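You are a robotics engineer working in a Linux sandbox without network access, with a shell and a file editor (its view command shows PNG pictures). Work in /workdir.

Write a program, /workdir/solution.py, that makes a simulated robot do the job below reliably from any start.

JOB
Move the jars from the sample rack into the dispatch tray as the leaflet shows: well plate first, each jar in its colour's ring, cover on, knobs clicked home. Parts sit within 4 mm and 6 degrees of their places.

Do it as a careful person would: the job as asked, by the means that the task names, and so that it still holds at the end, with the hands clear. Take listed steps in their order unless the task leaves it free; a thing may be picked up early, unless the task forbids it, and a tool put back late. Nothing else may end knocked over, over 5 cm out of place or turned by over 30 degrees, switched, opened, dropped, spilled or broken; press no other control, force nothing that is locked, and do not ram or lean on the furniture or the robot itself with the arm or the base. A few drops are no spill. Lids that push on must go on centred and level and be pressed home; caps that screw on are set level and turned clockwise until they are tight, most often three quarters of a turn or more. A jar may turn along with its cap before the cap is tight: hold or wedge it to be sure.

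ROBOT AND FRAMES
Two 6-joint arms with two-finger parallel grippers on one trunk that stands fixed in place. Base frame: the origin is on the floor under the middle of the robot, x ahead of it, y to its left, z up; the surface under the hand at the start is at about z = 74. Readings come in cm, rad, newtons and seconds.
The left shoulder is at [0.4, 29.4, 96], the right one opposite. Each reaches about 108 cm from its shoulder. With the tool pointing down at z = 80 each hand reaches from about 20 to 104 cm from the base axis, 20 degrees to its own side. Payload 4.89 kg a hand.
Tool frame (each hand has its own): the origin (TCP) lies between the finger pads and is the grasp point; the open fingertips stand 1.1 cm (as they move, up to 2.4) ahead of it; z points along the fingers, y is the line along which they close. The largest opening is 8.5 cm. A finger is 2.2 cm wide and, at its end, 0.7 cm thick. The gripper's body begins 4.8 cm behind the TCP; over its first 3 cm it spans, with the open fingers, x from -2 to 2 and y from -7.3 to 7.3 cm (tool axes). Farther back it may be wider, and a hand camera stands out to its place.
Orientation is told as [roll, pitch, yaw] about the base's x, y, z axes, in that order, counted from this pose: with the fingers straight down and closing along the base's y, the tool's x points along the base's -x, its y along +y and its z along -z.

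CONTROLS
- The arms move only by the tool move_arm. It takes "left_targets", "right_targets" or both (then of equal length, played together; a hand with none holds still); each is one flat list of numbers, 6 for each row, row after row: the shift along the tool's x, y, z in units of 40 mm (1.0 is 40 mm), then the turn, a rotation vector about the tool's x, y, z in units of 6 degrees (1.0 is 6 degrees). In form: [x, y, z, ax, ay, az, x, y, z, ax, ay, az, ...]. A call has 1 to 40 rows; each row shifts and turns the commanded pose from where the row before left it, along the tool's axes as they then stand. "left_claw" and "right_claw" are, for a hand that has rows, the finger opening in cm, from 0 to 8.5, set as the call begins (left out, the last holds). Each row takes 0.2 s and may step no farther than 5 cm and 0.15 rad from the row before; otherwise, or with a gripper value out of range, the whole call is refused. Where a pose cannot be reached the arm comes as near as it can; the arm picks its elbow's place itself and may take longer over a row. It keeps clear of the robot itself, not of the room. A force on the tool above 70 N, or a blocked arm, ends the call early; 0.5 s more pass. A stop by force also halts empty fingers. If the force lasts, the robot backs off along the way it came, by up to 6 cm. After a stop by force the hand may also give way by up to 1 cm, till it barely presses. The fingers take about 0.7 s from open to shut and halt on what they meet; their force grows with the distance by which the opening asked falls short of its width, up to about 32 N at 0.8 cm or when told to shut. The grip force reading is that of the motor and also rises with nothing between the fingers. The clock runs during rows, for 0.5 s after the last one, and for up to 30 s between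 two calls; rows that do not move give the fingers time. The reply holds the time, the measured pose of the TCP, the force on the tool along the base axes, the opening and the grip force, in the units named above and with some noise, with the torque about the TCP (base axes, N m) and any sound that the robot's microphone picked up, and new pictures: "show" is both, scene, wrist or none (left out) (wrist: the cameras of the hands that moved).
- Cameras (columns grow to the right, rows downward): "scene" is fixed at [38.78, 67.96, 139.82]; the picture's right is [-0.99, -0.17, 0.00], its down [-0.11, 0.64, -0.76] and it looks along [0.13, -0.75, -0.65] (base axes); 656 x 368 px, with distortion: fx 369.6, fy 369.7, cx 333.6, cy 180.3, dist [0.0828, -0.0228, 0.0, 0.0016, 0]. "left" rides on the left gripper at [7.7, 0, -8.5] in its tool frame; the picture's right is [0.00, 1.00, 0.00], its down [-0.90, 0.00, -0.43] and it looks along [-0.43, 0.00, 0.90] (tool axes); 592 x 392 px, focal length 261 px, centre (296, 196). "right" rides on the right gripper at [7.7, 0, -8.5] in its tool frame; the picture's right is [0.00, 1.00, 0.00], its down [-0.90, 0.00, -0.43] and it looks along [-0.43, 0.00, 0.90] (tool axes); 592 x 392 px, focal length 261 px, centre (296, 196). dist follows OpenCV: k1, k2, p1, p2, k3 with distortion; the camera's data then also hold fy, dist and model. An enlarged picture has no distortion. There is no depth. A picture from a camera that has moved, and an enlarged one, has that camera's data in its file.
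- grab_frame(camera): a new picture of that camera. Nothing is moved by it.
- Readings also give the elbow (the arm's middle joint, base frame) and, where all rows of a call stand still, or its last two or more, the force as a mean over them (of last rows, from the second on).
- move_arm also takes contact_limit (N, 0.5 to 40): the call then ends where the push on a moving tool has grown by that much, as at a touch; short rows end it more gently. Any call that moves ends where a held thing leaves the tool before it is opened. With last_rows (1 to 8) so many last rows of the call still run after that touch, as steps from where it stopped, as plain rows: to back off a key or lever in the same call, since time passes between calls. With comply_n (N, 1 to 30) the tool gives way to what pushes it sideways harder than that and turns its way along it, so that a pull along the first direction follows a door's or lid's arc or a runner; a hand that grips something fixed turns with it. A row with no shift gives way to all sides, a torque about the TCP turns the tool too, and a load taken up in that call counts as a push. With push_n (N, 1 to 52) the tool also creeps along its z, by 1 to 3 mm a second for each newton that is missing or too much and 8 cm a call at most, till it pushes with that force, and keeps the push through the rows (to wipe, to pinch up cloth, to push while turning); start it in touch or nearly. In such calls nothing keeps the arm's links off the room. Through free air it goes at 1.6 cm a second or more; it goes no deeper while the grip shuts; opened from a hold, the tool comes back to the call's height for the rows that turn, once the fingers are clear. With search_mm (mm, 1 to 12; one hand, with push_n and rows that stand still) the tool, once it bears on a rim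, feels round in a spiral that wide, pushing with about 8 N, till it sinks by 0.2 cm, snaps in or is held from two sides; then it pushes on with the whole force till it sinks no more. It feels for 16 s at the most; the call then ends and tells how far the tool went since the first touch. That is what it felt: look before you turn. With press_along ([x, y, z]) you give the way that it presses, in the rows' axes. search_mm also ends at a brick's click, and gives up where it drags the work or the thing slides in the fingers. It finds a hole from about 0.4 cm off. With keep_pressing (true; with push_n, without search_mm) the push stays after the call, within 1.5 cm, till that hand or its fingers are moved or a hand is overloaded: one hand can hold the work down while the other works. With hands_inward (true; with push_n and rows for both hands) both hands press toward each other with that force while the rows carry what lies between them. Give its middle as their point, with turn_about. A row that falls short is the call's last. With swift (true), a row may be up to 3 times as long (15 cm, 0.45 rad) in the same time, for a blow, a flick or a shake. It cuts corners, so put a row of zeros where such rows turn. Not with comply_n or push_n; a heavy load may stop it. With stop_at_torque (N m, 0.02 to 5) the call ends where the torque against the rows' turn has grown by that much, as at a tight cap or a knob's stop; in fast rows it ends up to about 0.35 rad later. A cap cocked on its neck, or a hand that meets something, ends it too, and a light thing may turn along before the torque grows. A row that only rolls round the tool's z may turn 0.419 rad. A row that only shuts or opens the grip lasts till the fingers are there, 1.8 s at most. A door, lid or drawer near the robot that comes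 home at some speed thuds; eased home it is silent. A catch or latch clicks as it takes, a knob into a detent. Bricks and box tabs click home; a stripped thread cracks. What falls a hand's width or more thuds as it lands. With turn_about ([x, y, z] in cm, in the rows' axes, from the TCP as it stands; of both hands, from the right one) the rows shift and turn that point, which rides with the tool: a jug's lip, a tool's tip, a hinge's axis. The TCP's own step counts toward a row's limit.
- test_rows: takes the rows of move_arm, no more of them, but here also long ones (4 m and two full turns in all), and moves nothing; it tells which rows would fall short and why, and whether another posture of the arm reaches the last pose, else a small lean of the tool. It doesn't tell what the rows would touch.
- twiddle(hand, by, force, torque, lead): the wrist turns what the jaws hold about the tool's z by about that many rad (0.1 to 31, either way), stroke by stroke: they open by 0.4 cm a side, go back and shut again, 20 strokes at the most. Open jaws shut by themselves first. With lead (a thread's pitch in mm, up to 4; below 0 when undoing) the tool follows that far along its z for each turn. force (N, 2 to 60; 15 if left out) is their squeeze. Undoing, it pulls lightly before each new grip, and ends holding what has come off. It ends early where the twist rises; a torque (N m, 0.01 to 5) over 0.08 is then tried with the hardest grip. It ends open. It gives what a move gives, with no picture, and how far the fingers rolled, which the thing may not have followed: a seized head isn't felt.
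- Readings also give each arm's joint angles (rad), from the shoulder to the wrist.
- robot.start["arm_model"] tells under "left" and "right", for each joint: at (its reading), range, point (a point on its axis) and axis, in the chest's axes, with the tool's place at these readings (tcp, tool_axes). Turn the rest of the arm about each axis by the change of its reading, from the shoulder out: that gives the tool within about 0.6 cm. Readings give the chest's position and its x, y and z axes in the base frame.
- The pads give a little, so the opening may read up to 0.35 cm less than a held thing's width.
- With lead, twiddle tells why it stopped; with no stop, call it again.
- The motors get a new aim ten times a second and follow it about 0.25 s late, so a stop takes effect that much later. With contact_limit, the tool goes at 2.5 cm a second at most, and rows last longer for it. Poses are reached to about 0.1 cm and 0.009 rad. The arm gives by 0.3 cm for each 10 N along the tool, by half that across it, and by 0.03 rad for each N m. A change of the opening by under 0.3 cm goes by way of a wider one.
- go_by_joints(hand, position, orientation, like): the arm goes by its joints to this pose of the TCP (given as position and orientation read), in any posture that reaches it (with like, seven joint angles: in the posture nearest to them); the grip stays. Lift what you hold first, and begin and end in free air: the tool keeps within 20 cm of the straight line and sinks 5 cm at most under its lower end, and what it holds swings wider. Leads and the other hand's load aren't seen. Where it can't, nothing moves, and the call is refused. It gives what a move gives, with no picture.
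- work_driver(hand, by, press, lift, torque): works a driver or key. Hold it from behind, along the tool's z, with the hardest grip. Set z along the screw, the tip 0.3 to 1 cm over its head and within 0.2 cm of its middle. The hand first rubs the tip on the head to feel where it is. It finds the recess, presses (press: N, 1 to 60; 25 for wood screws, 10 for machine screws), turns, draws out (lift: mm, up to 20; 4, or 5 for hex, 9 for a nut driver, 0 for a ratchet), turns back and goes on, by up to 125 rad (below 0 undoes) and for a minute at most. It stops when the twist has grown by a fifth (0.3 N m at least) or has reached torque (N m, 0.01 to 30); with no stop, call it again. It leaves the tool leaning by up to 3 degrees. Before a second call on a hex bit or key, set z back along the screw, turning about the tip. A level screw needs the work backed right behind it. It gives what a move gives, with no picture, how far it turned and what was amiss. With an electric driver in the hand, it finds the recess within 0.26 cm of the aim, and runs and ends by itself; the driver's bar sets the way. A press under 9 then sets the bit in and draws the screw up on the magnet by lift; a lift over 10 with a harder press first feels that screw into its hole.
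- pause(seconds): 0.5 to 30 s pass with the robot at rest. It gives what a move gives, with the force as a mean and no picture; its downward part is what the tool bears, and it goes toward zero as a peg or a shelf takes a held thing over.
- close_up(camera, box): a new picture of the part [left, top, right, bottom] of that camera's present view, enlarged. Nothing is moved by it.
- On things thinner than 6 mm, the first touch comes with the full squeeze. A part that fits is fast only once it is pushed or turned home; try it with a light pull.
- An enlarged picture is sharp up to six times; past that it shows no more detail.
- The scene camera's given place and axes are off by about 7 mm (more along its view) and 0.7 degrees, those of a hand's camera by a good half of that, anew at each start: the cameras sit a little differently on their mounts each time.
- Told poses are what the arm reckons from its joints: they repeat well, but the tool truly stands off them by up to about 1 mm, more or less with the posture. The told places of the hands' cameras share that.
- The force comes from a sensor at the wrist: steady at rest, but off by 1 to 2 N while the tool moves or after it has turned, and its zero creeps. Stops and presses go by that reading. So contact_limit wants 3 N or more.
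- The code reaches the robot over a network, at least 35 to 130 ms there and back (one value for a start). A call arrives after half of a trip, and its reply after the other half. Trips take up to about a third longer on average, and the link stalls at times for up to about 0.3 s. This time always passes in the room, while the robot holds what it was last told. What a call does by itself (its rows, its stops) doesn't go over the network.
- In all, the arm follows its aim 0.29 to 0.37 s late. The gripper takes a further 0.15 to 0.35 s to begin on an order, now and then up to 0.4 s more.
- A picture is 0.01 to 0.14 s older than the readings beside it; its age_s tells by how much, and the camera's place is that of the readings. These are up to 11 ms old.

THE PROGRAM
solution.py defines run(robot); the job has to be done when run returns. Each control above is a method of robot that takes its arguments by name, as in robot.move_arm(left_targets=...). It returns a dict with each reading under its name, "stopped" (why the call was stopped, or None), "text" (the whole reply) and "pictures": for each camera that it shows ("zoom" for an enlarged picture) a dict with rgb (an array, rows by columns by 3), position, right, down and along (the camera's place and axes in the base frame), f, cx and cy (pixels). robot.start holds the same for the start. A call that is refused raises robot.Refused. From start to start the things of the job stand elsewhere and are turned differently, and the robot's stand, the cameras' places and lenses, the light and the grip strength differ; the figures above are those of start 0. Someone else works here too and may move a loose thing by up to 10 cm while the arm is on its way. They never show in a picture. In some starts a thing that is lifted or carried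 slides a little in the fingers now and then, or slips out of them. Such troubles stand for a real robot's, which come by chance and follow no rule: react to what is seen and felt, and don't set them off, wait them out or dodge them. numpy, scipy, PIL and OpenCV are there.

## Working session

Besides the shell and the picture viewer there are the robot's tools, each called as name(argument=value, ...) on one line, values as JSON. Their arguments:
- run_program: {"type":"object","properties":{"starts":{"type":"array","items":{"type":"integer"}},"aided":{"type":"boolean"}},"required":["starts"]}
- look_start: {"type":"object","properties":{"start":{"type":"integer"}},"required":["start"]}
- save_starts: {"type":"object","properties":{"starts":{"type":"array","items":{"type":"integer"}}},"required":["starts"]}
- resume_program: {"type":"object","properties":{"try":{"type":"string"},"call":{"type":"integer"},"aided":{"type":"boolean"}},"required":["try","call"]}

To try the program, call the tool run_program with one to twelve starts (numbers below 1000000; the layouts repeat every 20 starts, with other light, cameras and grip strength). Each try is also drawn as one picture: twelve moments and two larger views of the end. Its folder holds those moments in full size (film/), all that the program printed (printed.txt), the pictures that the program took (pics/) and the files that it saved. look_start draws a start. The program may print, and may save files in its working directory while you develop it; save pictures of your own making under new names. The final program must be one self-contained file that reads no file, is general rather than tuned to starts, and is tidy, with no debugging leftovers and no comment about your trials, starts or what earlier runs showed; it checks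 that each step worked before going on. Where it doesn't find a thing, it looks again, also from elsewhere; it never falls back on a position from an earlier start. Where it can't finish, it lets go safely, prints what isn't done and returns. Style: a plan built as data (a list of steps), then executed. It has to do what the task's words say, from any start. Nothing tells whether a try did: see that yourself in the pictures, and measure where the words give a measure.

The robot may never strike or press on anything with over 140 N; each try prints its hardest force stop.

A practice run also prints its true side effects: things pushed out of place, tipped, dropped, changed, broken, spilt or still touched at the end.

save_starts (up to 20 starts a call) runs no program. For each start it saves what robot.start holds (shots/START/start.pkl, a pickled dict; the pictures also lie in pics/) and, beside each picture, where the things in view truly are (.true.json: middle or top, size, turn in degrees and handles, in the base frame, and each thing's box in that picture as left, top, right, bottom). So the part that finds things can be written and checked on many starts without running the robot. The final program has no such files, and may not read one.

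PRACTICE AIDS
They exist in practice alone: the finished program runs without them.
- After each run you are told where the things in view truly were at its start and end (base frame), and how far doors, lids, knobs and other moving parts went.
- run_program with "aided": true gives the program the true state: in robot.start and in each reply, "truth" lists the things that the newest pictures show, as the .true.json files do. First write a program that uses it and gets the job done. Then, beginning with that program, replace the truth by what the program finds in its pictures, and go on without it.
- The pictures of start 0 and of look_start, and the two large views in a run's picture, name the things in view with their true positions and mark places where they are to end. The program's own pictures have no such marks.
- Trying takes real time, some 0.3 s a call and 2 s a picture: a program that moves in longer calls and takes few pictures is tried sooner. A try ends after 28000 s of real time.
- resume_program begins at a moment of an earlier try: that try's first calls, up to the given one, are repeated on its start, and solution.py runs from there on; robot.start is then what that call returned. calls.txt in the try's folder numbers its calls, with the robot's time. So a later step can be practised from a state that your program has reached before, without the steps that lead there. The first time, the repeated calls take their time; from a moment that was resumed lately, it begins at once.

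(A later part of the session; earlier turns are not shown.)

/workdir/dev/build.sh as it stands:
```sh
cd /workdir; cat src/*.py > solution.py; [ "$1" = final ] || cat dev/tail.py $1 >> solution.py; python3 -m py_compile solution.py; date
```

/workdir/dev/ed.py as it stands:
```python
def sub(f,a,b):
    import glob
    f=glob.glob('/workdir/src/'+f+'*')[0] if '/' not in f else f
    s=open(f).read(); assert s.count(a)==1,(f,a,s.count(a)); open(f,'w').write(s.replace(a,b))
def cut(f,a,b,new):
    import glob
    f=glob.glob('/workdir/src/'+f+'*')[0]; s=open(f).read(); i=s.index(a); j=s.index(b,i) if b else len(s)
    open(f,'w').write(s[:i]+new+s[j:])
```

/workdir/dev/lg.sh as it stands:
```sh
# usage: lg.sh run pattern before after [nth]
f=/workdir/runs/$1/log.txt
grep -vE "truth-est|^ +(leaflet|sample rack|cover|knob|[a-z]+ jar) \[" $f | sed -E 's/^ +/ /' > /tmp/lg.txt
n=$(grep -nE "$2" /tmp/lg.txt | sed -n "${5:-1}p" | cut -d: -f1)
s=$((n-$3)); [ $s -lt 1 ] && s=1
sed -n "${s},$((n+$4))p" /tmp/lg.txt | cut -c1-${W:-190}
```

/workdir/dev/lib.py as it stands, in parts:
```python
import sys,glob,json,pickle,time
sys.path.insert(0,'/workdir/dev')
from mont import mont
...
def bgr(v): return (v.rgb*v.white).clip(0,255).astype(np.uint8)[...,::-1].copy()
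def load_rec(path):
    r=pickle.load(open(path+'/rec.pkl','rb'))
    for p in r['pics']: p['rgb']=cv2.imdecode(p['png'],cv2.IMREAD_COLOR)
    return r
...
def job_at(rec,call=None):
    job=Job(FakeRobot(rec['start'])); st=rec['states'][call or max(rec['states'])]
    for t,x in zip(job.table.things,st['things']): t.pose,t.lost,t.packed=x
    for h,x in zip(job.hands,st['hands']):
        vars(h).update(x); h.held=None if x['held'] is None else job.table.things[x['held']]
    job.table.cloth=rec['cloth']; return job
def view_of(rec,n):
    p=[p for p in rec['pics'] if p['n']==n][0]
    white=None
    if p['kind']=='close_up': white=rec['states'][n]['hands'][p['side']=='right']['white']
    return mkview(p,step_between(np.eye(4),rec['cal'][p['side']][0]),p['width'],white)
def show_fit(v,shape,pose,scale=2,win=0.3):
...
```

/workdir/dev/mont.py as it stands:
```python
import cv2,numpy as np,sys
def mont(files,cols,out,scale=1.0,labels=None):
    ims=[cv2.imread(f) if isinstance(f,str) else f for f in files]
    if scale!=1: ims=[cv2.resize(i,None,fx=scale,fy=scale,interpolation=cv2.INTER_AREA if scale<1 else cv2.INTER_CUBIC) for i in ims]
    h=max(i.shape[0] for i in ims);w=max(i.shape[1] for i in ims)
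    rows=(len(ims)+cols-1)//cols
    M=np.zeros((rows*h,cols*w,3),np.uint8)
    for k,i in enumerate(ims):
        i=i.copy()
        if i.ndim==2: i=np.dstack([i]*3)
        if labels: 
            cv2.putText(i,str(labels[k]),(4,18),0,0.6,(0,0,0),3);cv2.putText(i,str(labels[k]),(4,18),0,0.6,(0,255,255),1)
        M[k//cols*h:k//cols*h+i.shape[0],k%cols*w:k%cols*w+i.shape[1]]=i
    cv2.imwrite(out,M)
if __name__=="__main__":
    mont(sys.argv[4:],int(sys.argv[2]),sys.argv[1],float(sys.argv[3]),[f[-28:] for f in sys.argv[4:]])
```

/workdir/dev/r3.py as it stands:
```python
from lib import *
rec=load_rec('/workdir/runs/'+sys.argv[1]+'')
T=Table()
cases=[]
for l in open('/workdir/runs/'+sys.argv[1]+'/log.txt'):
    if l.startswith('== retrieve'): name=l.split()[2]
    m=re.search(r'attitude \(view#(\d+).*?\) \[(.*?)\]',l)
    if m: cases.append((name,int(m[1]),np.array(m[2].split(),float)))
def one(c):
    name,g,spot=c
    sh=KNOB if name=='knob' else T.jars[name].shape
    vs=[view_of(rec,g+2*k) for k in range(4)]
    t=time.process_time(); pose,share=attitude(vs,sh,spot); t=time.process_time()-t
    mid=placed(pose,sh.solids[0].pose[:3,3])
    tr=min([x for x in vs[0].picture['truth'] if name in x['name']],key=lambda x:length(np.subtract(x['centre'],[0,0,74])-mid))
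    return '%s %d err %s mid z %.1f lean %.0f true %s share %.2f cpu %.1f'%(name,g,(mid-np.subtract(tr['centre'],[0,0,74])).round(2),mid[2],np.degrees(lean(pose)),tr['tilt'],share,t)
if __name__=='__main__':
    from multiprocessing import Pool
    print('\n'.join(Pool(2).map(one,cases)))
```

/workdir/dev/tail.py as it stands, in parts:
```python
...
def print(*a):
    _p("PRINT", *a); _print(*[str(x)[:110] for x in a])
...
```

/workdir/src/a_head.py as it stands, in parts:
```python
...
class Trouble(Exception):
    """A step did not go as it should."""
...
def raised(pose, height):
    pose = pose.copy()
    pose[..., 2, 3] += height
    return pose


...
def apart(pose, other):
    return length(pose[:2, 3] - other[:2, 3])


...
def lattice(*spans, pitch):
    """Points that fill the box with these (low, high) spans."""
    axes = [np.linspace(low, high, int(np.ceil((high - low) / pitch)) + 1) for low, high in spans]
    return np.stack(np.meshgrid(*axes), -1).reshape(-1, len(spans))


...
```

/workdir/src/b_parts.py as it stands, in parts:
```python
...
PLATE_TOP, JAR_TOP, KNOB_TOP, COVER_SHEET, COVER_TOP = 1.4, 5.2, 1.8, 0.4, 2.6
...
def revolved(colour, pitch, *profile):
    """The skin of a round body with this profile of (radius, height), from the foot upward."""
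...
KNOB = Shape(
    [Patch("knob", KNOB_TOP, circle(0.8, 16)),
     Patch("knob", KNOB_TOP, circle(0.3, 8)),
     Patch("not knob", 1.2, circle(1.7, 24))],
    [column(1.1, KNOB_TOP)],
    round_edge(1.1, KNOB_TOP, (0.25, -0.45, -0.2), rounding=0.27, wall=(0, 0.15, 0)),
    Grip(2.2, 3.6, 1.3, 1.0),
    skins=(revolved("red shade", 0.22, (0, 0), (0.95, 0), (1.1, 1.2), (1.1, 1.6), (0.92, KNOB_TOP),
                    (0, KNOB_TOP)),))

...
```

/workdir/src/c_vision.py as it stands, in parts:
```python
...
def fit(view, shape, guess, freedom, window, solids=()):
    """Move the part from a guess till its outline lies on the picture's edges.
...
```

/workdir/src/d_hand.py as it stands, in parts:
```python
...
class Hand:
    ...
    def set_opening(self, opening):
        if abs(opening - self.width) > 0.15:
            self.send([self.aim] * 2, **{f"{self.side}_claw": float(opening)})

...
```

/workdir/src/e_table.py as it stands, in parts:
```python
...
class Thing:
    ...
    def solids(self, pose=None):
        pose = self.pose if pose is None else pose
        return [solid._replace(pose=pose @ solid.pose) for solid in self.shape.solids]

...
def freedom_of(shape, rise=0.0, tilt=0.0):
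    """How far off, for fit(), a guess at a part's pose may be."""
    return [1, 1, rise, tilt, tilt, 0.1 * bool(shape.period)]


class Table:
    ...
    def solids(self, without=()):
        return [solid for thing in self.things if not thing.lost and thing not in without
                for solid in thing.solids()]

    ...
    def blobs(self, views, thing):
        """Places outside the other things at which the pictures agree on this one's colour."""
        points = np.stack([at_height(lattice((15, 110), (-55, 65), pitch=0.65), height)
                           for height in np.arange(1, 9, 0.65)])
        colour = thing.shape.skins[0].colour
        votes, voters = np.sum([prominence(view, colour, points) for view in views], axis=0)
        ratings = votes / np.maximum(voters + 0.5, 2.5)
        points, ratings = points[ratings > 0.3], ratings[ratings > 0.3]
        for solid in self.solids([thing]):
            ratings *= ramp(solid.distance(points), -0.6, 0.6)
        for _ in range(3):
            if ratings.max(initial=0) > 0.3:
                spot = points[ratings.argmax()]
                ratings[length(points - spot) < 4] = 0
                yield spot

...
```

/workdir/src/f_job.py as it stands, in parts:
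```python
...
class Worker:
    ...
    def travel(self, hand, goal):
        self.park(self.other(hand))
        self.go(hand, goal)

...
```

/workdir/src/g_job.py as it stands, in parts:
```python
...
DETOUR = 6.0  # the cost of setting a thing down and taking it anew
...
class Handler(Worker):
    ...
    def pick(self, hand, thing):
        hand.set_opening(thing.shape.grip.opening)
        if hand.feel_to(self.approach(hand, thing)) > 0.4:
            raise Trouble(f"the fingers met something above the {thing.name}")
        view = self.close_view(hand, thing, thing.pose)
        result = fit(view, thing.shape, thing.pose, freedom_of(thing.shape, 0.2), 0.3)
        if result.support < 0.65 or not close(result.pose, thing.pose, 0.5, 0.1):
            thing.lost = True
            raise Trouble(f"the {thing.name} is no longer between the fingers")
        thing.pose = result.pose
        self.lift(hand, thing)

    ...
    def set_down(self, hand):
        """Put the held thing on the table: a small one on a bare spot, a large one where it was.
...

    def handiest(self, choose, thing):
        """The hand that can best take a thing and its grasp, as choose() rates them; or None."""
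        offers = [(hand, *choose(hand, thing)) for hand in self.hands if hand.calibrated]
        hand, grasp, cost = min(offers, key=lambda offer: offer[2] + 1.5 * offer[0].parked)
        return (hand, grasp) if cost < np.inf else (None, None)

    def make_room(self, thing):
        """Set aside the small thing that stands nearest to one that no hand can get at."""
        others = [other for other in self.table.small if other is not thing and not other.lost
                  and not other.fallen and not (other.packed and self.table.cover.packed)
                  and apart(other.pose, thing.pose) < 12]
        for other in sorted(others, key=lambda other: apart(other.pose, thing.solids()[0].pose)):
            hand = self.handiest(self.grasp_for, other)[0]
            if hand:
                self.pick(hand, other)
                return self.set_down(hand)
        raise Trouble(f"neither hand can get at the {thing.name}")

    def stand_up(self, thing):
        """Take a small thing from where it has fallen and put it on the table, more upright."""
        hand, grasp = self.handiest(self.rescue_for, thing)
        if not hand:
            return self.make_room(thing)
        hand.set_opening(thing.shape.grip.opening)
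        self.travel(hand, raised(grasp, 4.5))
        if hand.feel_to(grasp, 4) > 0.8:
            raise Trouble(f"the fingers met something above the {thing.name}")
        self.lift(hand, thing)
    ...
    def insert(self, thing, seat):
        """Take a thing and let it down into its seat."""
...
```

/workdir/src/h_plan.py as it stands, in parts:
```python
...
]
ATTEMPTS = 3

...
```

View /workdir/view/a.png

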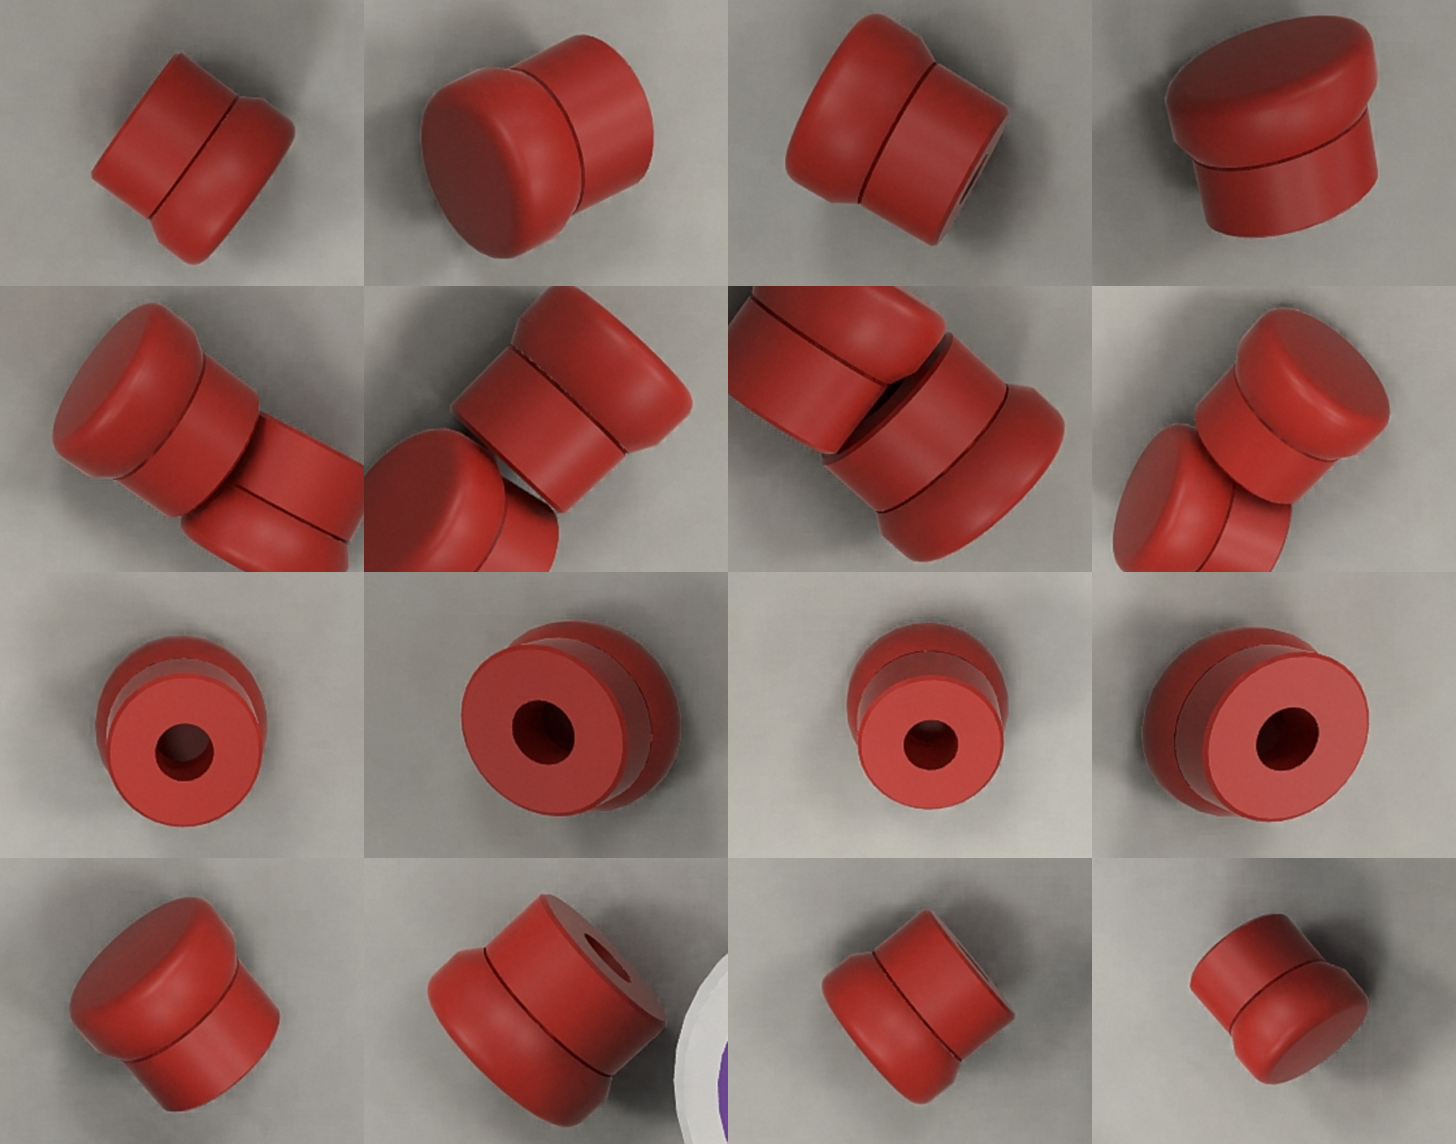

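```bash
cd /workdir && cat > /tmp/e8.py <<'EOF'
import sys; sys.path.insert(0,'/workdir/dev')
from ed import *
sub('b_','''    skins=(revolved("red shade", 0.22, (0, 0), (0.95, 0), (1.1, 1.2), (1.1, 1.6), (0.92, KNOB_TOP),
                    (0, KNOB_TOP)),))''','''    skins=(revolved("red shade", 0.2, (0, 0), (0.92, 0), (0.92, 0.9), (1.1, 1.4), (1.08, 1.65),
                    (0.9, KNOB_TOP), (0, KNOB_TOP)),
           revolved("not knob", 0.15, (0, 0), (0.35, 0))))''')
cut('g_','    def handiest(','        hand.set_opening(thing.shape.grip.opening)\n        self.travel(hand, raised(grasp, 4.5))','''    def handiest(self, choose, thing):
        """The hand that can best take a thing, with its grasp and cost as choose() gives them."""
        offers = [(hand, *choose(hand, thing)) for hand in self.hands if hand.calibrated]
        return min(offers, key=lambda offer: offer[2] + 1.5 * offer[0].parked)

    def make_room(self, thing):
        """Set aside the nearest small thing that crowds this one; tells whether there was any."""
        middle = thing.solids()[0].pose
        others = [other for other in self.table.small
                  if other is not thing and not (other.lost or other.fallen)
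                  and not (other.packed and self.table.cover.packed) and apart(other.pose, middle) < 9]
        for other in sorted(others, key=lambda other: apart(other.pose, middle)):
            hand, _, cost = self.handiest(self.grasp_for, other)
            if cost < np.inf:
                self.pick(hand, other)
                self.set_down(hand)
                return True
        return False

    def stand_up(self, thing):
        """Take a small thing from where it has fallen and put it on the table, more upright."""
        hand, grasp, cost = self.handiest(self.rescue_for, thing)
        if cost > DETOUR and self.make_room(thing):
            return
        if cost == np.inf:
            raise Trouble(f"neither hand can get at the fallen {thing.name}")
''')
EOF
python3 /tmp/e8.py; cd dev; python3 r3.py 020_start20 | grep knob;  python3 r3.py 019_start20 | grep knob
cat > r7.py <<'EOF'
from lib import *
for run,groups in (('020_start20',[('green',172),('black',210),('black',232),('yellow',263),('knob',307),('knob',330)]),('019_start20',[('red',172),('pink',258),('pink',282),('black',338)])):
    rec=load_rec('/workdir/runs/'+run)
    for name,g in groups:
        job=job_at(rec,g); T=job.table; th=T.jars.get(name,T.knobs[0])
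        vs=[view_of(rec,g+2*k) for k in range(3)]
        t=time.process_time(); b=list(T.blobs(vs,th))
        print(name,g,[x['centre'] for x in vs[0].picture['truth'] if name in x['name']],np.round(b,1).tolist(),'cpu %.1f'%(time.process_time()-t))
EOF
python3 r7.py
```

```text
knob 313 err [ 0.01 -0.06 -0.01] mid z 2.3 lean 163 true 162 share 0.93 cpu 6.9
knob 336 err [ 0.11  0.02 -0.09] mid z 0.9 lean 82 true 81 share 0.92 cpu 8.4
knob 358 err [-0.39 -0.1  -0.15] mid z 0.9 lean 49 true 80 share 0.94 cpu 6.2
knob 380 err [-0.    0.02 -0.08] mid z 0.8 lean 179 true 180 share 0.92 cpu 8.2
knob 388 err [ 0.07 -0.01 -0.03] mid z 1.0 lean 81 true 81 share 0.90 cpu 7.7
knob 411 err [ 0.06 -0.04 -0.07] mid z 0.8 lean 178 true 180 share 0.93 cpu 7.8
knob 430 err [ 0.08  0.01 -0.11] mid z 0.9 lean 84 true 81 share 0.90 cpu 8.2
knob 452 err [-0.03 -0.02 -0.1 ] mid z 0.9 lean 82 true 80 share 0.90 cpu 8.6
knob 473 err [-0.03  0.   -0.09] mid z 0.9 lean 81 true 80 share 0.90 cpu 8.2
knob 494 err [ 0.02 -0.04 -0.05] mid z 1.0 lean 82 true 81 share 0.90 cpu 8.8
knob 515 err [ 0.01 -0.   -0.04] mid z 1.4 lean 79 true 80 share 0.91 cpu 7.6
green 172 [[40.6, -25.7, 75.7]] [[40.9, -27.1, 1.6], [40.2, -27.8, 5.5]] cpu 0.3
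black 210 [[48.4, 3.8, 77.6]] [[47.3, 2.7, 3.6], [64.8, 1.4, 3.6], [67.3, 4.7, 1.0]] cpu 0.3
black 232 [[39.0, -9.0, 75.7]] [[19.5, -20.6, 4.9], [22.8, -20.6, 8.1], [37.6, -9.6, 1.6]] cpu 0.3
yellow 263 [[69.0, -19.2, 77.0]] [[69.9, -18.0, 2.9], [67.3, -20.6, 4.9], [71.2, -18.7, 6.8]] cpu 0.3
knob 307 [[52.3, -16.6, 76.3], [30.5, -10.4, 75.0]] [[52.5, -16.7, 2.3], [30.5, -10.2, 1.0], [32.4, -11.5, 4.2]] cpu 0.3
knob 330 [[30.1, -17.9, 75.0], [30.5, -10.4, 75.0]] [[30.5, -10.2, 1.0], [29.9, -18.0, 1.0], [78.3, -25.2, 5.5]] cpu 0.3
red 172 [[85.9, -25.4, 76.6]] [[58.9, -18.0, 3.6], [85.4, -25.2, 4.9], [86.7, -26.5, 1.0]] cpu 0.3
pink 258 [[56.5, -16.4, 77.2]] [[57.7, -17.4, 2.9], [58.3, -16.7, 6.8]] cpu 0.3
pink 282 [[40.1, -16.2, 76.6]] [[40.2, -16.1, 5.5], [39.6, -16.7, 1.6]] cpu 0.3
black 338 [[48.4, 3.8, 77.6]] [[65.4, 0.8, 3.6], [47.3, 2.7, 4.2], [63.5, 2.1, 7.5]] cpu 0.3
```

```bash
cd /workdir && python3 - <<'EOF'
import sys; sys.path.insert(0,'/workdir/dev')
from ed import *
sub('e_','lattice((15, 110), (-55, 65), pitch=0.65)','lattice((24, 110), (-55, 65), pitch=0.65)')
sub('h_','ATTEMPTS = 3','ATTEMPTS = 4')
EOF
bash dev/build.sh
```

```text
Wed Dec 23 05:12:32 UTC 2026
```

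run_program(starts=[21,27,29,32], aided=true)

```text
start 21: the program ran to its end; ended at 638 s after 324 calls; force stops 0; side effects: none; picture: runs/021_start21/film.png
truly, at the start (base frame, cm): dispatch tray middle [63.3, 23.2, 77.6], turned -87.0 degrees; well plate middle [65.8, 47.7, 74.7], turned 5.0 degrees; red powder jar middle [49.1, 27.5, 76.6], turned 174.0 degrees; orange powder jar middle [56.1, -8.5, 76.6], turned -38.0 degrees; yellow powder jar middle [79.8, 2.8, 77.0], turned 1.0 degrees; green powder jar middle [86.8, 2.0, 76.6], turned -131.0 degrees; blue powder jar middle [76.0, -9.1, 76.6], turned 58.0 degrees; purple powder jar middle [94.2, -6.1, 76.6], turned -21.0 degrees; pink powder jar middle [50.7, 14.6, 76.6], turned 95.0 degrees; black powder jar middle [42.8, 5.2, 76.6], turned -61.0 degrees; jar cover middle [77.5, 23.0, 75.3], turned -90.0 degrees; press knob middle [48.3, 4.6, 74.9], turned -75.0 degrees; press knob middle [47.3, -9.4, 74.9], turned -142.0 degrees; teal t-shirt middle [66.9, -23.6, 78.6], its own corners (two of the hem, then the upper outer ends) [[76.7, -27.9, 74.2], [73.5, -26.0, 74.1], [76.5, -19.6, 77.1], [76.5, -21.1, 74.4]], the middle of its top edge [61.0, -21.5, 81.9], 12% lying open; sample rack middle [71.5, 0.0, 74.8], turned 0.0 degrees
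truly, at the end (base frame, cm): dispatch tray middle [63.3, 23.2, 77.6], turned -88.0 degrees; well plate middle [63.5, 23.1, 75.4], turned -88.0 degrees; red powder jar middle [65.9, 30.9, 77.3], turned 176.0 degrees; orange powder jar middle [66.2, 25.8, 77.3], turned -32.0 degrees; yellow powder jar middle [66.4, 20.6, 77.3], turned -51.0 degrees; green powder jar middle [66.6, 15.3, 77.3], turned -73.0 degrees; blue powder jar middle [60.6, 30.7, 77.3], turned 175.0 degrees; purple powder jar middle [60.7, 25.6, 77.3], turned 27.0 degrees; pink powder jar middle [61.0, 20.3, 77.3], turned 118.0 degrees; black powder jar middle [61.2, 15.1, 77.3], turned -75.0 degrees; jar cover middle [63.4, 23.1, 81.2], turned -88.0 degrees; press knob middle [51.9, 3.7, 74.9], turned 179.0 degrees
While trying to set the well plate into the tray: the well plate has left the fingers.
While trying to click the second knob home: the knob is not seen in the fingers.
While trying to click the second knob home: the knob is not seen in the fingers.
While trying to click the second knob home: the knob is not seen in the fingers.
While trying to click the second knob home: the knob is not seen in the fingers.
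Not done: click the second knob home.
cpu 93 s, 122 pictures

start 27: the program ran to its end; ended at 508 s after 262 calls; force stops 0; side effects: none; picture: runs/021_start27/film.png
truly, at the start (base frame, cm): dispatch tray middle [45.6, 12.9, 77.6], turned -9.0 degrees; well plate middle [44.7, 31.6, 74.7], turned 171.0 degrees; red powder jar middle [56.0, 0.2, 76.6], turned -24.0 degrees; orange powder jar middle [63.8, -13.3, 77.0], turned -112.0 degrees; yellow powder jar middle [75.3, -21.1, 76.6], turned -105.0 degrees; green powder jar middle [52.8, -13.7, 77.0], turned -158.0 degrees; blue powder jar middle [69.3, -13.1, 77.0], turned -89.0 degrees; purple powder jar middle [45.9, -21.2, 76.6], turned -14.0 degrees; pink powder jar middle [79.3, -14.4, 76.6], turned 104.0 degrees; black powder jar middle [47.3, -7.6, 76.6], turned -77.0 degrees; jar cover middle [67.5, 13.0, 75.3], turned -90.0 degrees; press knob middle [49.3, -1.2, 74.9], turned 53.0 degrees; press knob middle [25.8, -0.1, 74.9], turned 46.0 degrees; teal t-shirt middle [56.9, -33.6, 78.6], its own corners (two of the hem, then the upper outer ends) [[66.7, -37.9, 74.2], [63.5, -36.0, 74.1], [66.6, -29.6, 77.1], [66.5, -31.0, 74.4]], the middle of its top edge [51.0, -31.4, 81.9], 12% lying open; leaflet middle [84.6, 13.0, 87.3], turned -92.0 degrees; sample rack middle [60.9, -10.7, 74.8], turned 2.0 degrees
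truly, at the end (base frame, cm): dispatch tray middle [45.6, 12.9, 77.6], turned -9.0 degrees; well plate middle [45.6, 12.8, 75.4], turned -9.0 degrees; red powder jar middle [38.3, 16.7, 77.3], turned -63.0 degrees; orange powder jar middle [43.4, 16.0, 77.3], turned -116.0 degrees; yellow powder jar middle [48.6, 15.2, 77.3], turned -54.0 degrees; green powder jar middle [53.8, 14.4, 77.3], turned -132.0 degrees; blue powder jar middle [37.4, 11.5, 77.3], turned -113.0 degrees; purple powder jar middle [42.4, 10.5, 77.3], turned 6.0 degrees; pink powder jar middle [47.8, 9.8, 77.3], turned 72.0 degrees; black powder jar middle [52.8, 8.9, 77.3], turned -46.0 degrees; jar cover middle [45.6, 13.0, 81.2], turned -9.0 degrees; press knob middle [33.9, 14.8, 81.2], turned 9.0 degrees; press knob middle [57.4, 10.9, 81.2], turned 7.0 degrees; teal t-shirt middle [56.9, -33.6, 78.6], its own corners (two of the hem, then the upper outer ends) [[66.7, -37.9, 74.2], [63.5, -36.0, 74.1], [66.6, -29.6, 77.1], [66.5, -31.0, 74.4]], the middle of its top edge [51.0, -31.4, 81.9], 12% lying open
While trying to click the second knob home: the right arm fell short of its goal.
The tray is packed.
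cpu 83 s, 101 pictures

start 29: the program ran to its end; ended at 566 s after 265 calls; force stops 0; side effects: none; picture: runs/021_start29/film.png
truly, at the start (base frame, cm): dispatch tray middle [41.3, 13.5, 77.6], turned -179.0 degrees; well plate middle [45.1, 37.6, 74.7], turned 17.0 degrees; red powder jar middle [93.8, -7.6, 76.6], turned 3.0 degrees; orange powder jar middle [49.4, -10.6, 76.6], turned -90.0 degrees; yellow powder jar middle [74.8, -2.2, 77.0], turned 1.0 degrees; green powder jar middle [52.2, -2.3, 76.6], turned 11.0 degrees; blue powder jar middle [79.5, -16.1, 76.6], turned -143.0 degrees; purple powder jar middle [62.1, 13.7, 76.6], turned 88.0 degrees; pink powder jar middle [35.3, -13.1, 76.6], turned 161.0 degrees; black powder jar middle [42.4, -1.4, 76.6], turned 6.0 degrees; jar cover middle [72.2, 18.7, 75.3], turned -85.0 degrees; press knob middle [36.5, 0.1, 74.9], turned -97.0 degrees; press knob middle [56.4, 24.7, 74.9], turned 35.0 degrees; teal t-shirt middle [61.9, -28.6, 78.6], its own corners (two of the hem, then the upper outer ends) [[71.7, -32.9, 74.2], [68.5, -31.0, 74.1], [71.5, -24.6, 77.1], [71.5, -26.1, 74.4]], the middle of its top edge [56.0, -26.5, 81.9], 12% lying open; sample rack middle [66.5, -5.0, 74.8], turned 0.0 degrees
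truly, at the end (base frame, cm): dispatch tray middle [41.5, 13.4, 77.6], turned -179.0 degrees; well plate middle [41.6, 13.5, 75.4], turned -179.0 degrees; red powder jar middle [49.5, 11.0, 77.3], turned -1.0 degrees; orange powder jar middle [44.4, 10.7, 77.3], turned 2.0 degrees; yellow powder jar middle [39.2, 10.7, 77.3], turned -3.0 degrees; green powder jar middle [34.0, 10.6, 77.3], turned 3.0 degrees; blue powder jar middle [49.4, 16.3, 77.3], turned -98.0 degrees; purple powder jar middle [44.3, 16.3, 77.3], turned 90.0 degrees; pink powder jar middle [39.1, 16.1, 77.3], turned -173.0 degrees; black powder jar middle [33.8, 16.0, 77.3], turned -29.0 degrees; jar cover middle [41.4, 13.4, 81.2], turned -180.0 degrees; press knob middle [29.6, 13.3, 81.2], turned -67.0 degrees; press knob middle [53.4, 13.6, 81.2], turned 115.0 degrees
The tray is packed.
cpu 82 s, 100 pictures

start 32: the program ran to its end; ended at 505 s after 260 calls; force stops 0; side effects: none; picture: runs/021_start32/film.png
truly, at the start (base frame, cm): dispatch tray middle [68.6, 24.0, 77.6], turned -91.0 degrees; well plate middle [73.3, 46.3, 74.7], turned 3.0 degrees; red powder jar middle [53.7, 27.4, 76.6], turned 58.0 degrees; orange powder jar middle [46.7, -0.1, 76.6], turned -25.0 degrees; yellow powder jar middle [85.0, 4.4, 77.0], turned 4.0 degrees; green powder jar middle [53.3, -1.9, 76.6], turned 77.0 degrees; blue powder jar middle [85.3, -1.1, 77.0], turned -88.0 degrees; purple powder jar middle [50.2, 17.0, 76.6], turned 92.0 degrees; pink powder jar middle [61.6, -0.8, 76.6], turned 119.0 degrees; black powder jar middle [94.7, -8.6, 76.6], turned 169.0 degrees; jar cover middle [82.5, 22.3, 75.3], turned -90.0 degrees; press knob middle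 [71.2, -9.1, 74.9], turned -161.0 degrees; press knob middle [56.0, 10.9, 74.9], turned -7.0 degrees; teal t-shirt middle [71.9, -23.6, 78.6], its own corners (two of the hem, then the upper outer ends) [[81.7, -27.9, 74.2], [78.5, -26.0, 74.1], [81.5, -19.6, 77.1], [81.5, -21.0, 74.4]], the middle of its top edge [66.0, -21.4, 81.9], 12% lying open; sample rack middle [76.9, 1.2, 74.8], turned 3.0 degrees
truly, at the end (base frame, cm): dispatch tray middle [68.7, 23.9, 77.6], turned -91.0 degrees; well plate middle [68.8, 23.8, 75.4], turned -91.0 degrees; red powder jar middle [71.7, 31.5, 77.3], turned 62.0 degrees; orange powder jar middle [71.7, 26.3, 77.3], turned -81.0 degrees; yellow powder jar middle [71.6, 21.1, 77.3], turned 5.0 degrees; green powder jar middle [71.5, 15.9, 77.3], turned 91.0 degrees; blue powder jar middle [66.3, 31.6, 77.3], turned 6.0 degrees; purple powder jar middle [66.2, 26.3, 77.3], turned 141.0 degrees; pink powder jar middle [66.2, 21.2, 77.3], turned 159.0 degrees; black powder jar middle [66.1, 16.0, 77.3], turned 69.0 degrees; jar cover middle [68.7, 23.9, 81.2], turned -90.0 degrees; press knob middle [68.8, 35.8, 81.2], turned -157.0 degrees; press knob middle [68.6, 12.0, 81.2], turned 22.0 degrees
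The tray is packed.
cpu 82 s, 100 pictures
```

```bash
cd /workdir; W=200 bash dev/lg.sh 021_start21 "== click the second" 0 200 | grep -v "^ fit" | head -60; echo .....;  W=200 bash dev/lg.sh 021_start27 "fell short" 12 3
```

```text
== click the second knob home
> insert (knob)
 > fetch (knob)
 < grasp_for (left,knob) -> ([47.47 -9.50 2.73 | r0.0 p0.0 y-5.0],0.03)
 < grasp_for (right,knob) -> ([47.47 -9.50 2.73 | r0.0 p0.0 y70.0],0.04)
 > pick (left,knob)
 > approach (left,knob)
 < grasp_for (left,knob) -> ([47.47 -9.50 2.73 | r0.0 p0.0 y-5.0],0.03)
 #264 t535.3 left 19  [47.44, -9.55, 83.6] [-0.005, 0.0, -0.085] F [-0.7, 1.3, -0.2] w 3.55 0.1  
 TRUE teal t-shirt [66.9, -23.6, 78.6] yaw None tilt None in tool [-20.58 -12.32   5.06]
 > take_stock ((view#265),(knob))
 < take_stock  -> (knob)
 bestfit view#266 Fit([47.42 -9.46 0.02 | r-0.0 p0.0 y0.0] sup 1.00 shown 1.00 doubt 0.054) moved [-0.006  0.003  0.016 -0.     0.    -0.   ]
 < grasp_for (left,knob) -> ([47.42 -9.46 2.74 | r-0.0 p0.0 y-5.0],0.02)
 #267 t538.3 left 6  [47.45, -9.4, 78.82] [-0.005, 0.0, -0.085] F [-0.4, 0.4, -0.6] w 3.55 0.1  
 < approach  -> [47.42 -9.46 2.74 | r-0.0 p0.0 y-5.0]
 #268 t540.3 left 6 {'contact_limit': 5} [47.47, -9.44, 76.8] [-0.005, 0.0, -0.085] F [0.1, 0.4, 0.3] w 3.55 0.1  
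 #270 t542.1 left 2 {'left_claw': 1.0000000000000002} [47.47, -9.44, 76.8] [-0.005, 0.0, -0.085] F [0.0, 0.0, 0.2] w 2.16 36.2  
 #271 t543.9 left 5  [47.44, -9.41, 79.34] [-0.005, 0.0, -0.085] F [-0.1, 0.6, -0.1] w 2.16 35.7  
 TRUE press knob [47.3, -9.4, 77.4] yaw -142.0 tilt 0 in tool [0.14 0.01 1.94]
 < fetch  -> left
 > line_up (left)
 #272 t547.8 left 15  [64.07, 11.2, 86.02] [-0.005, -0.002, -0.655] F [-0.3, 0.3, -0.1] w 2.16 35.6  
 TRUE press knob [64.0, 11.3, 84.1] yaw -174.0 tilt 0 in tool [0.12 0.05 1.92]
 TRUE leaflet [95.1, 32.1, 87.3] yaw -86.0 tilt 0 in tool [-11.88  35.47  -1.43]
 > check_grip (left)
 bestfit view#274 Fit([64.10 11.20 9.24 | r0.0 p-0.1 y-32.7] sup 0.58 shown 0.69 doubt 0.096) moved [0.044 0.024 0.015 0.001 0.    0.   ]
 ! check_grip the knob is not seen in the fingers
 ! line_up the knob is not seen in the fingers
! insert the knob is not seen in the fingers
PRINT While trying to click the second knob home: the knob is not seen in the fingers.
> set_down (left)
 #275 t551.6 left 11  [52.07, 3.52, 79.86] [-0.005, -0.003, -0.784] F [-0.9, 0.6, 0.2] w 2.16 35.8  
 TRUE press knob [52.0, 3.6, 77.9] yaw 178.0 tilt 0 in tool [0.11 0.02 1.96]
 #276 t554.2 left 9 {'contact_limit': 4} [52.07, 3.55, 76.79] [-0.004, -0.003, -0.784] F [0.5, 0.0, 0.0] w 2.16 36.1 STOP stopped in row 9 (left hand): the force on the tool changed by as much as was 
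 TRUE press knob [52.0, 3.7, 74.9] yaw 178.0 tilt 0 in tool [0.16 0.06 1.89]
 > let_go (left)
 #277 t555.8 left 2 {'left_claw': 3.6} [52.06, 3.55, 76.79] [-0.005, -0.003, -0.784] F [-0.2, 0.4, -0.6] w 3.6 0.0  
 #278 t558.0 left 7  [52.04, 3.56, 81.81] [-0.004, -0.005, -0.784] F [0.3, 0.3, -0.4] w 3.6 0.1  
> insert (knob)
 > fetch (knob)
 < grasp_for (left,knob) -> ([52.05 3.55 2.72 | r0.0 p0.0 y-45.0],0.03)
 < grasp_for (right,knob) -> ([52.05 3.55 2.72 | r0.0 p0.0 y80.0],0.04)
 > pick (left,knob)
 > approach (left,knob)
 < grasp_for (left,knob) -> ([52.05 3.55 2.72 | r0.0 p0.0 y-45.0],0.03)
 #279 t560.6 left 4  [52.04, 3.55, 83.48] [-0.004, -0.003, -0.784] F [-0.5, 0.5, -0.3] w 3.6 0.0  
 > take_stock ((view#280),(knob))
 < take_stock  -> (knob)
 bestfit view#281 Fit([52.09 3.57 0.01 | r-0.0 p0.0 y0.0] sup 1.00 shown 1.00 doubt 0.054) moved [-0.007  0.003  0.009 -0.     0.     0.   ]
 < grasp_for (left,knob) -> ([52.09 3.57 2.73 | r-0.0 p0.0 y-45.0],0.03)
 #282 t563.5 left 6  [52.11, 3.62, 78.72] [0.004, -0.002, -0.784] F [-0.2, 0.0, 0.0] w 3.6 0.1  
 < approach  -> [52.09 3.57 2.73 | r-0.0 p0.0 y-45.0]
 #283 t565.5 left 6 {'contact_limit': 5} [52.11, 3.62, 76.7] [0.004, -0.002, -0.784] F [0.6, 0.0, 0.0] w 3.6 0.2  
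 #285 t567.5 left 2 {'left_claw': 1.0000000000000002} [52.11, 3.62, 76.71] [0.004, -0.002, -0.784] F [0.2, -0.1, -0.2] w 2.16 36.1  
 #286 t569.3 left 5  [52.1, 3.63, 79.28] [0.004, -0.002, -0.784] F [0.4, 0.1, -0.7] w 2.16 36.4  
 TRUE press knob [52.0, 3.7, 77.4] yaw 179.0 tilt 0 in tool [ 0.12 -0.03  1.88]
 < fetch  -> left
 > line_up (left)
 #287 t572.7 left 12  [63.92, 11.21, 85.9] [0.007, -0.002, -0.656] F [0.4, 0.0, -0.1] w 2.16 35.8  
.....
 fit view#257 Fit([57.44 10.97 6.40 | r-0.1 p0.0 y-39.4] sup 0.82 shown 0.46 doubt 0.118) moved [-0.668  0.429 -0.02  -0.002 -0.001  0.   ]
 bestfit view#257 Fit([57.41 10.93 6.42 | r-0.6 p-0.4 y-39.4] sup 0.83 shown 0.85 doubt 0.064) moved [-0.009  0.006 -0.001 -0.011 -0.009 -0.   ]
 hold [ 0.002 -0.131  2.729] [ 0.004  0.033 -0.999] width 2.13
 #258 t496.9 right 3 {'push_n': 14} [57.47, 11.02, 83.03] [0.021, 0.005, -0.079] F [-1.7, -2.0, 12.0] w 2.13 33.9  
 TRUE press knob [57.4, 11.0, 81.3] yaw 6.0 tilt 7 in tool [ 0.06 -0.06  1.73]
 #259 t498.2 right 3 {'push_n': 25} [57.47, 10.95, 82.91] [0.023, 0.004, -0.078] F [-5.0, -5.5, 24.0] w 2.16 34.6  ['heard: snap']
 TRUE pink powder jar [47.8, 9.8, 77.3] yaw 72.0 tilt 0 in tool [ 9.53 -2.03  5.6 ]
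 TRUE press knob [57.4, 11.0, 81.2] yaw 7.0 tilt 4 in tool [0.07 0.01 1.71]
 > let_go (right)
 #260 t500.1 right 2 {'right_claw': 3.6} [57.5, 11.0, 82.91] [0.026, 0.002, -0.08] F [0.3, 0.7, 0.4] w 3.59 0.1  
 TRUE press knob [57.4, 10.9, 81.2] yaw 7.0 tilt 0 in tool [ 0.09 -0.15  1.71]
 #261 t502.2 right 7  [57.48, 11.0, 86.8] [0.019, 0.007, -0.08] F [0.4, 0.1, -0.1] w 3.59 0.0  
 ! let_go the right arm fell short of its goal
! insert the right arm fell short of its goal
PRINT While trying to click the second knob home: the right arm fell short of its goal.
== take the hands away
```

```bash
cd /workdir && W=330 bash dev/lg.sh 021_start27 "== click the second" 0 200 | grep -v "^ fit" | sed -n 18,42p; cd dev; cat > r6.py <<'EOF'
from lib import *
rec=load_rec('/workdir/runs/021_start21')
ims=[]
for n in (274,289):
    v=view_of(rec,n); p=v.picture
    pose=fit(v,KNOB,v.tool@p['hold'],freedom_of(KNOB,1,0.02),0.15).pose
    ims.append(bgr(v)); ims.append(show_fit(v,KNOB,pose,1,0.1)[0])
mont(ims,2,'/workdir/view/a.png',1.2)
EOF
python3 r6.py
```

```text
 #251 t486.6 right 5  [25.86, -0.16, 79.2] [0.004, 0.005, 0.612] F [-0.9, 0.2, -0.3] w 2.16 34.2  
 TRUE press knob [25.8, -0.2, 77.3] yaw 46.0 tilt 0 in tool [ 0.06 -0.01  1.9 ]
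 < fetch  -> right
 > line_up (right)
 #252 t491.2 right 19  [57.47, 10.86, 85.99] [0.004, 0.004, -0.075] F [1.0, -1.6, 0.9] w 2.13 34.2  
 TRUE press knob [57.4, 10.8, 84.2] yaw 6.0 tilt 9 in tool [ 0.06 -0.07  1.79]
 TRUE leaflet [84.6, 13.0, 87.3] yaw -92.0 tilt 0 in tool [-26.89   4.17  -1.4 ]
 TRUE press knob [57.4, 10.8, 84.3] yaw 6.0 tilt 8 in tool 
 > check_grip (right)
 TRUE press knob [57.4, 10.8, 84.3] yaw 6.0 tilt 9 in tool 
 bestfit view#254 Fit([57.44 10.75 9.33 | r-0.6 p-0.4 y-39.4] sup 0.85 shown 0.81 doubt 0.066) moved [ 0.099 -0.086  0.092 -0.01  -0.008  0.   ]
 hold [ 0.004 -0.125  2.728] [ 0.003  0.018 -1.   ] width 2.13
 < line_up  -> [57.42 10.99 9.03 | r1.1 p0.2 y-4.6]
 #255 t493.3 right 4  [57.39, 11.01, 84.57] [0.018, 0.005, -0.078] F [1.1, -2.2, 0.7] w 2.13 34.7  
 TRUE press knob [57.3, 11.0, 82.8] yaw 6.0 tilt 8 in tool [ 0.08 -0.05  1.77]
 #256 t495.3 right 6 {'contact_limit': 6} [57.44, 10.99, 83.15] [0.019, 0.005, -0.079] F [0.5, 0.1, 2.7] w 2.13 34.5 STOP stopped in row 6 (right hand): the force on the tool changed by as much as was asked 
 TRUE press knob [57.4, 11.0, 81.4] yaw 6.0 tilt 8 in tool [ 0.03 -0.03  1.75]
 > check_grip (right)
 bestfit view#257 Fit([57.41 10.93 6.42 | r-0.6 p-0.4 y-39.4] sup 0.83 shown 0.85 doubt 0.064) moved [-0.009  0.006 -0.001 -0.011 -0.009 -0.   ]
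 hold [ 0.002 -0.131  2.729] [ 0.004  0.033 -0.999] width 2.13
 #258 t496.9 right 3 {'push_n': 14} [57.47, 11.02, 83.03] [0.021, 0.005, -0.079] F [-1.7, -2.0, 12.0] w 2.13 33.9  
 TRUE press knob [57.4, 11.0, 81.3] yaw 6.0 tilt 7 in tool [ 0.06 -0.06  1.73]
 #259 t498.2 right 3 {'push_n': 25} [57.47, 10.95, 82.91] [0.023, 0.004, -0.078] F [-5.0, -5.5, 24.0] w 2.16 34.6  ['heard: snap']
 TRUE pink powder jar [47.8, 9.8, 77.3] yaw 72.0 tilt 0 in tool [ 9.53 -2.03  5.6 ]
 TRUE press knob [57.4, 11.0, 81.2] yaw 7.0 tilt 4 in tool [0.07 0.01 1.71]
```

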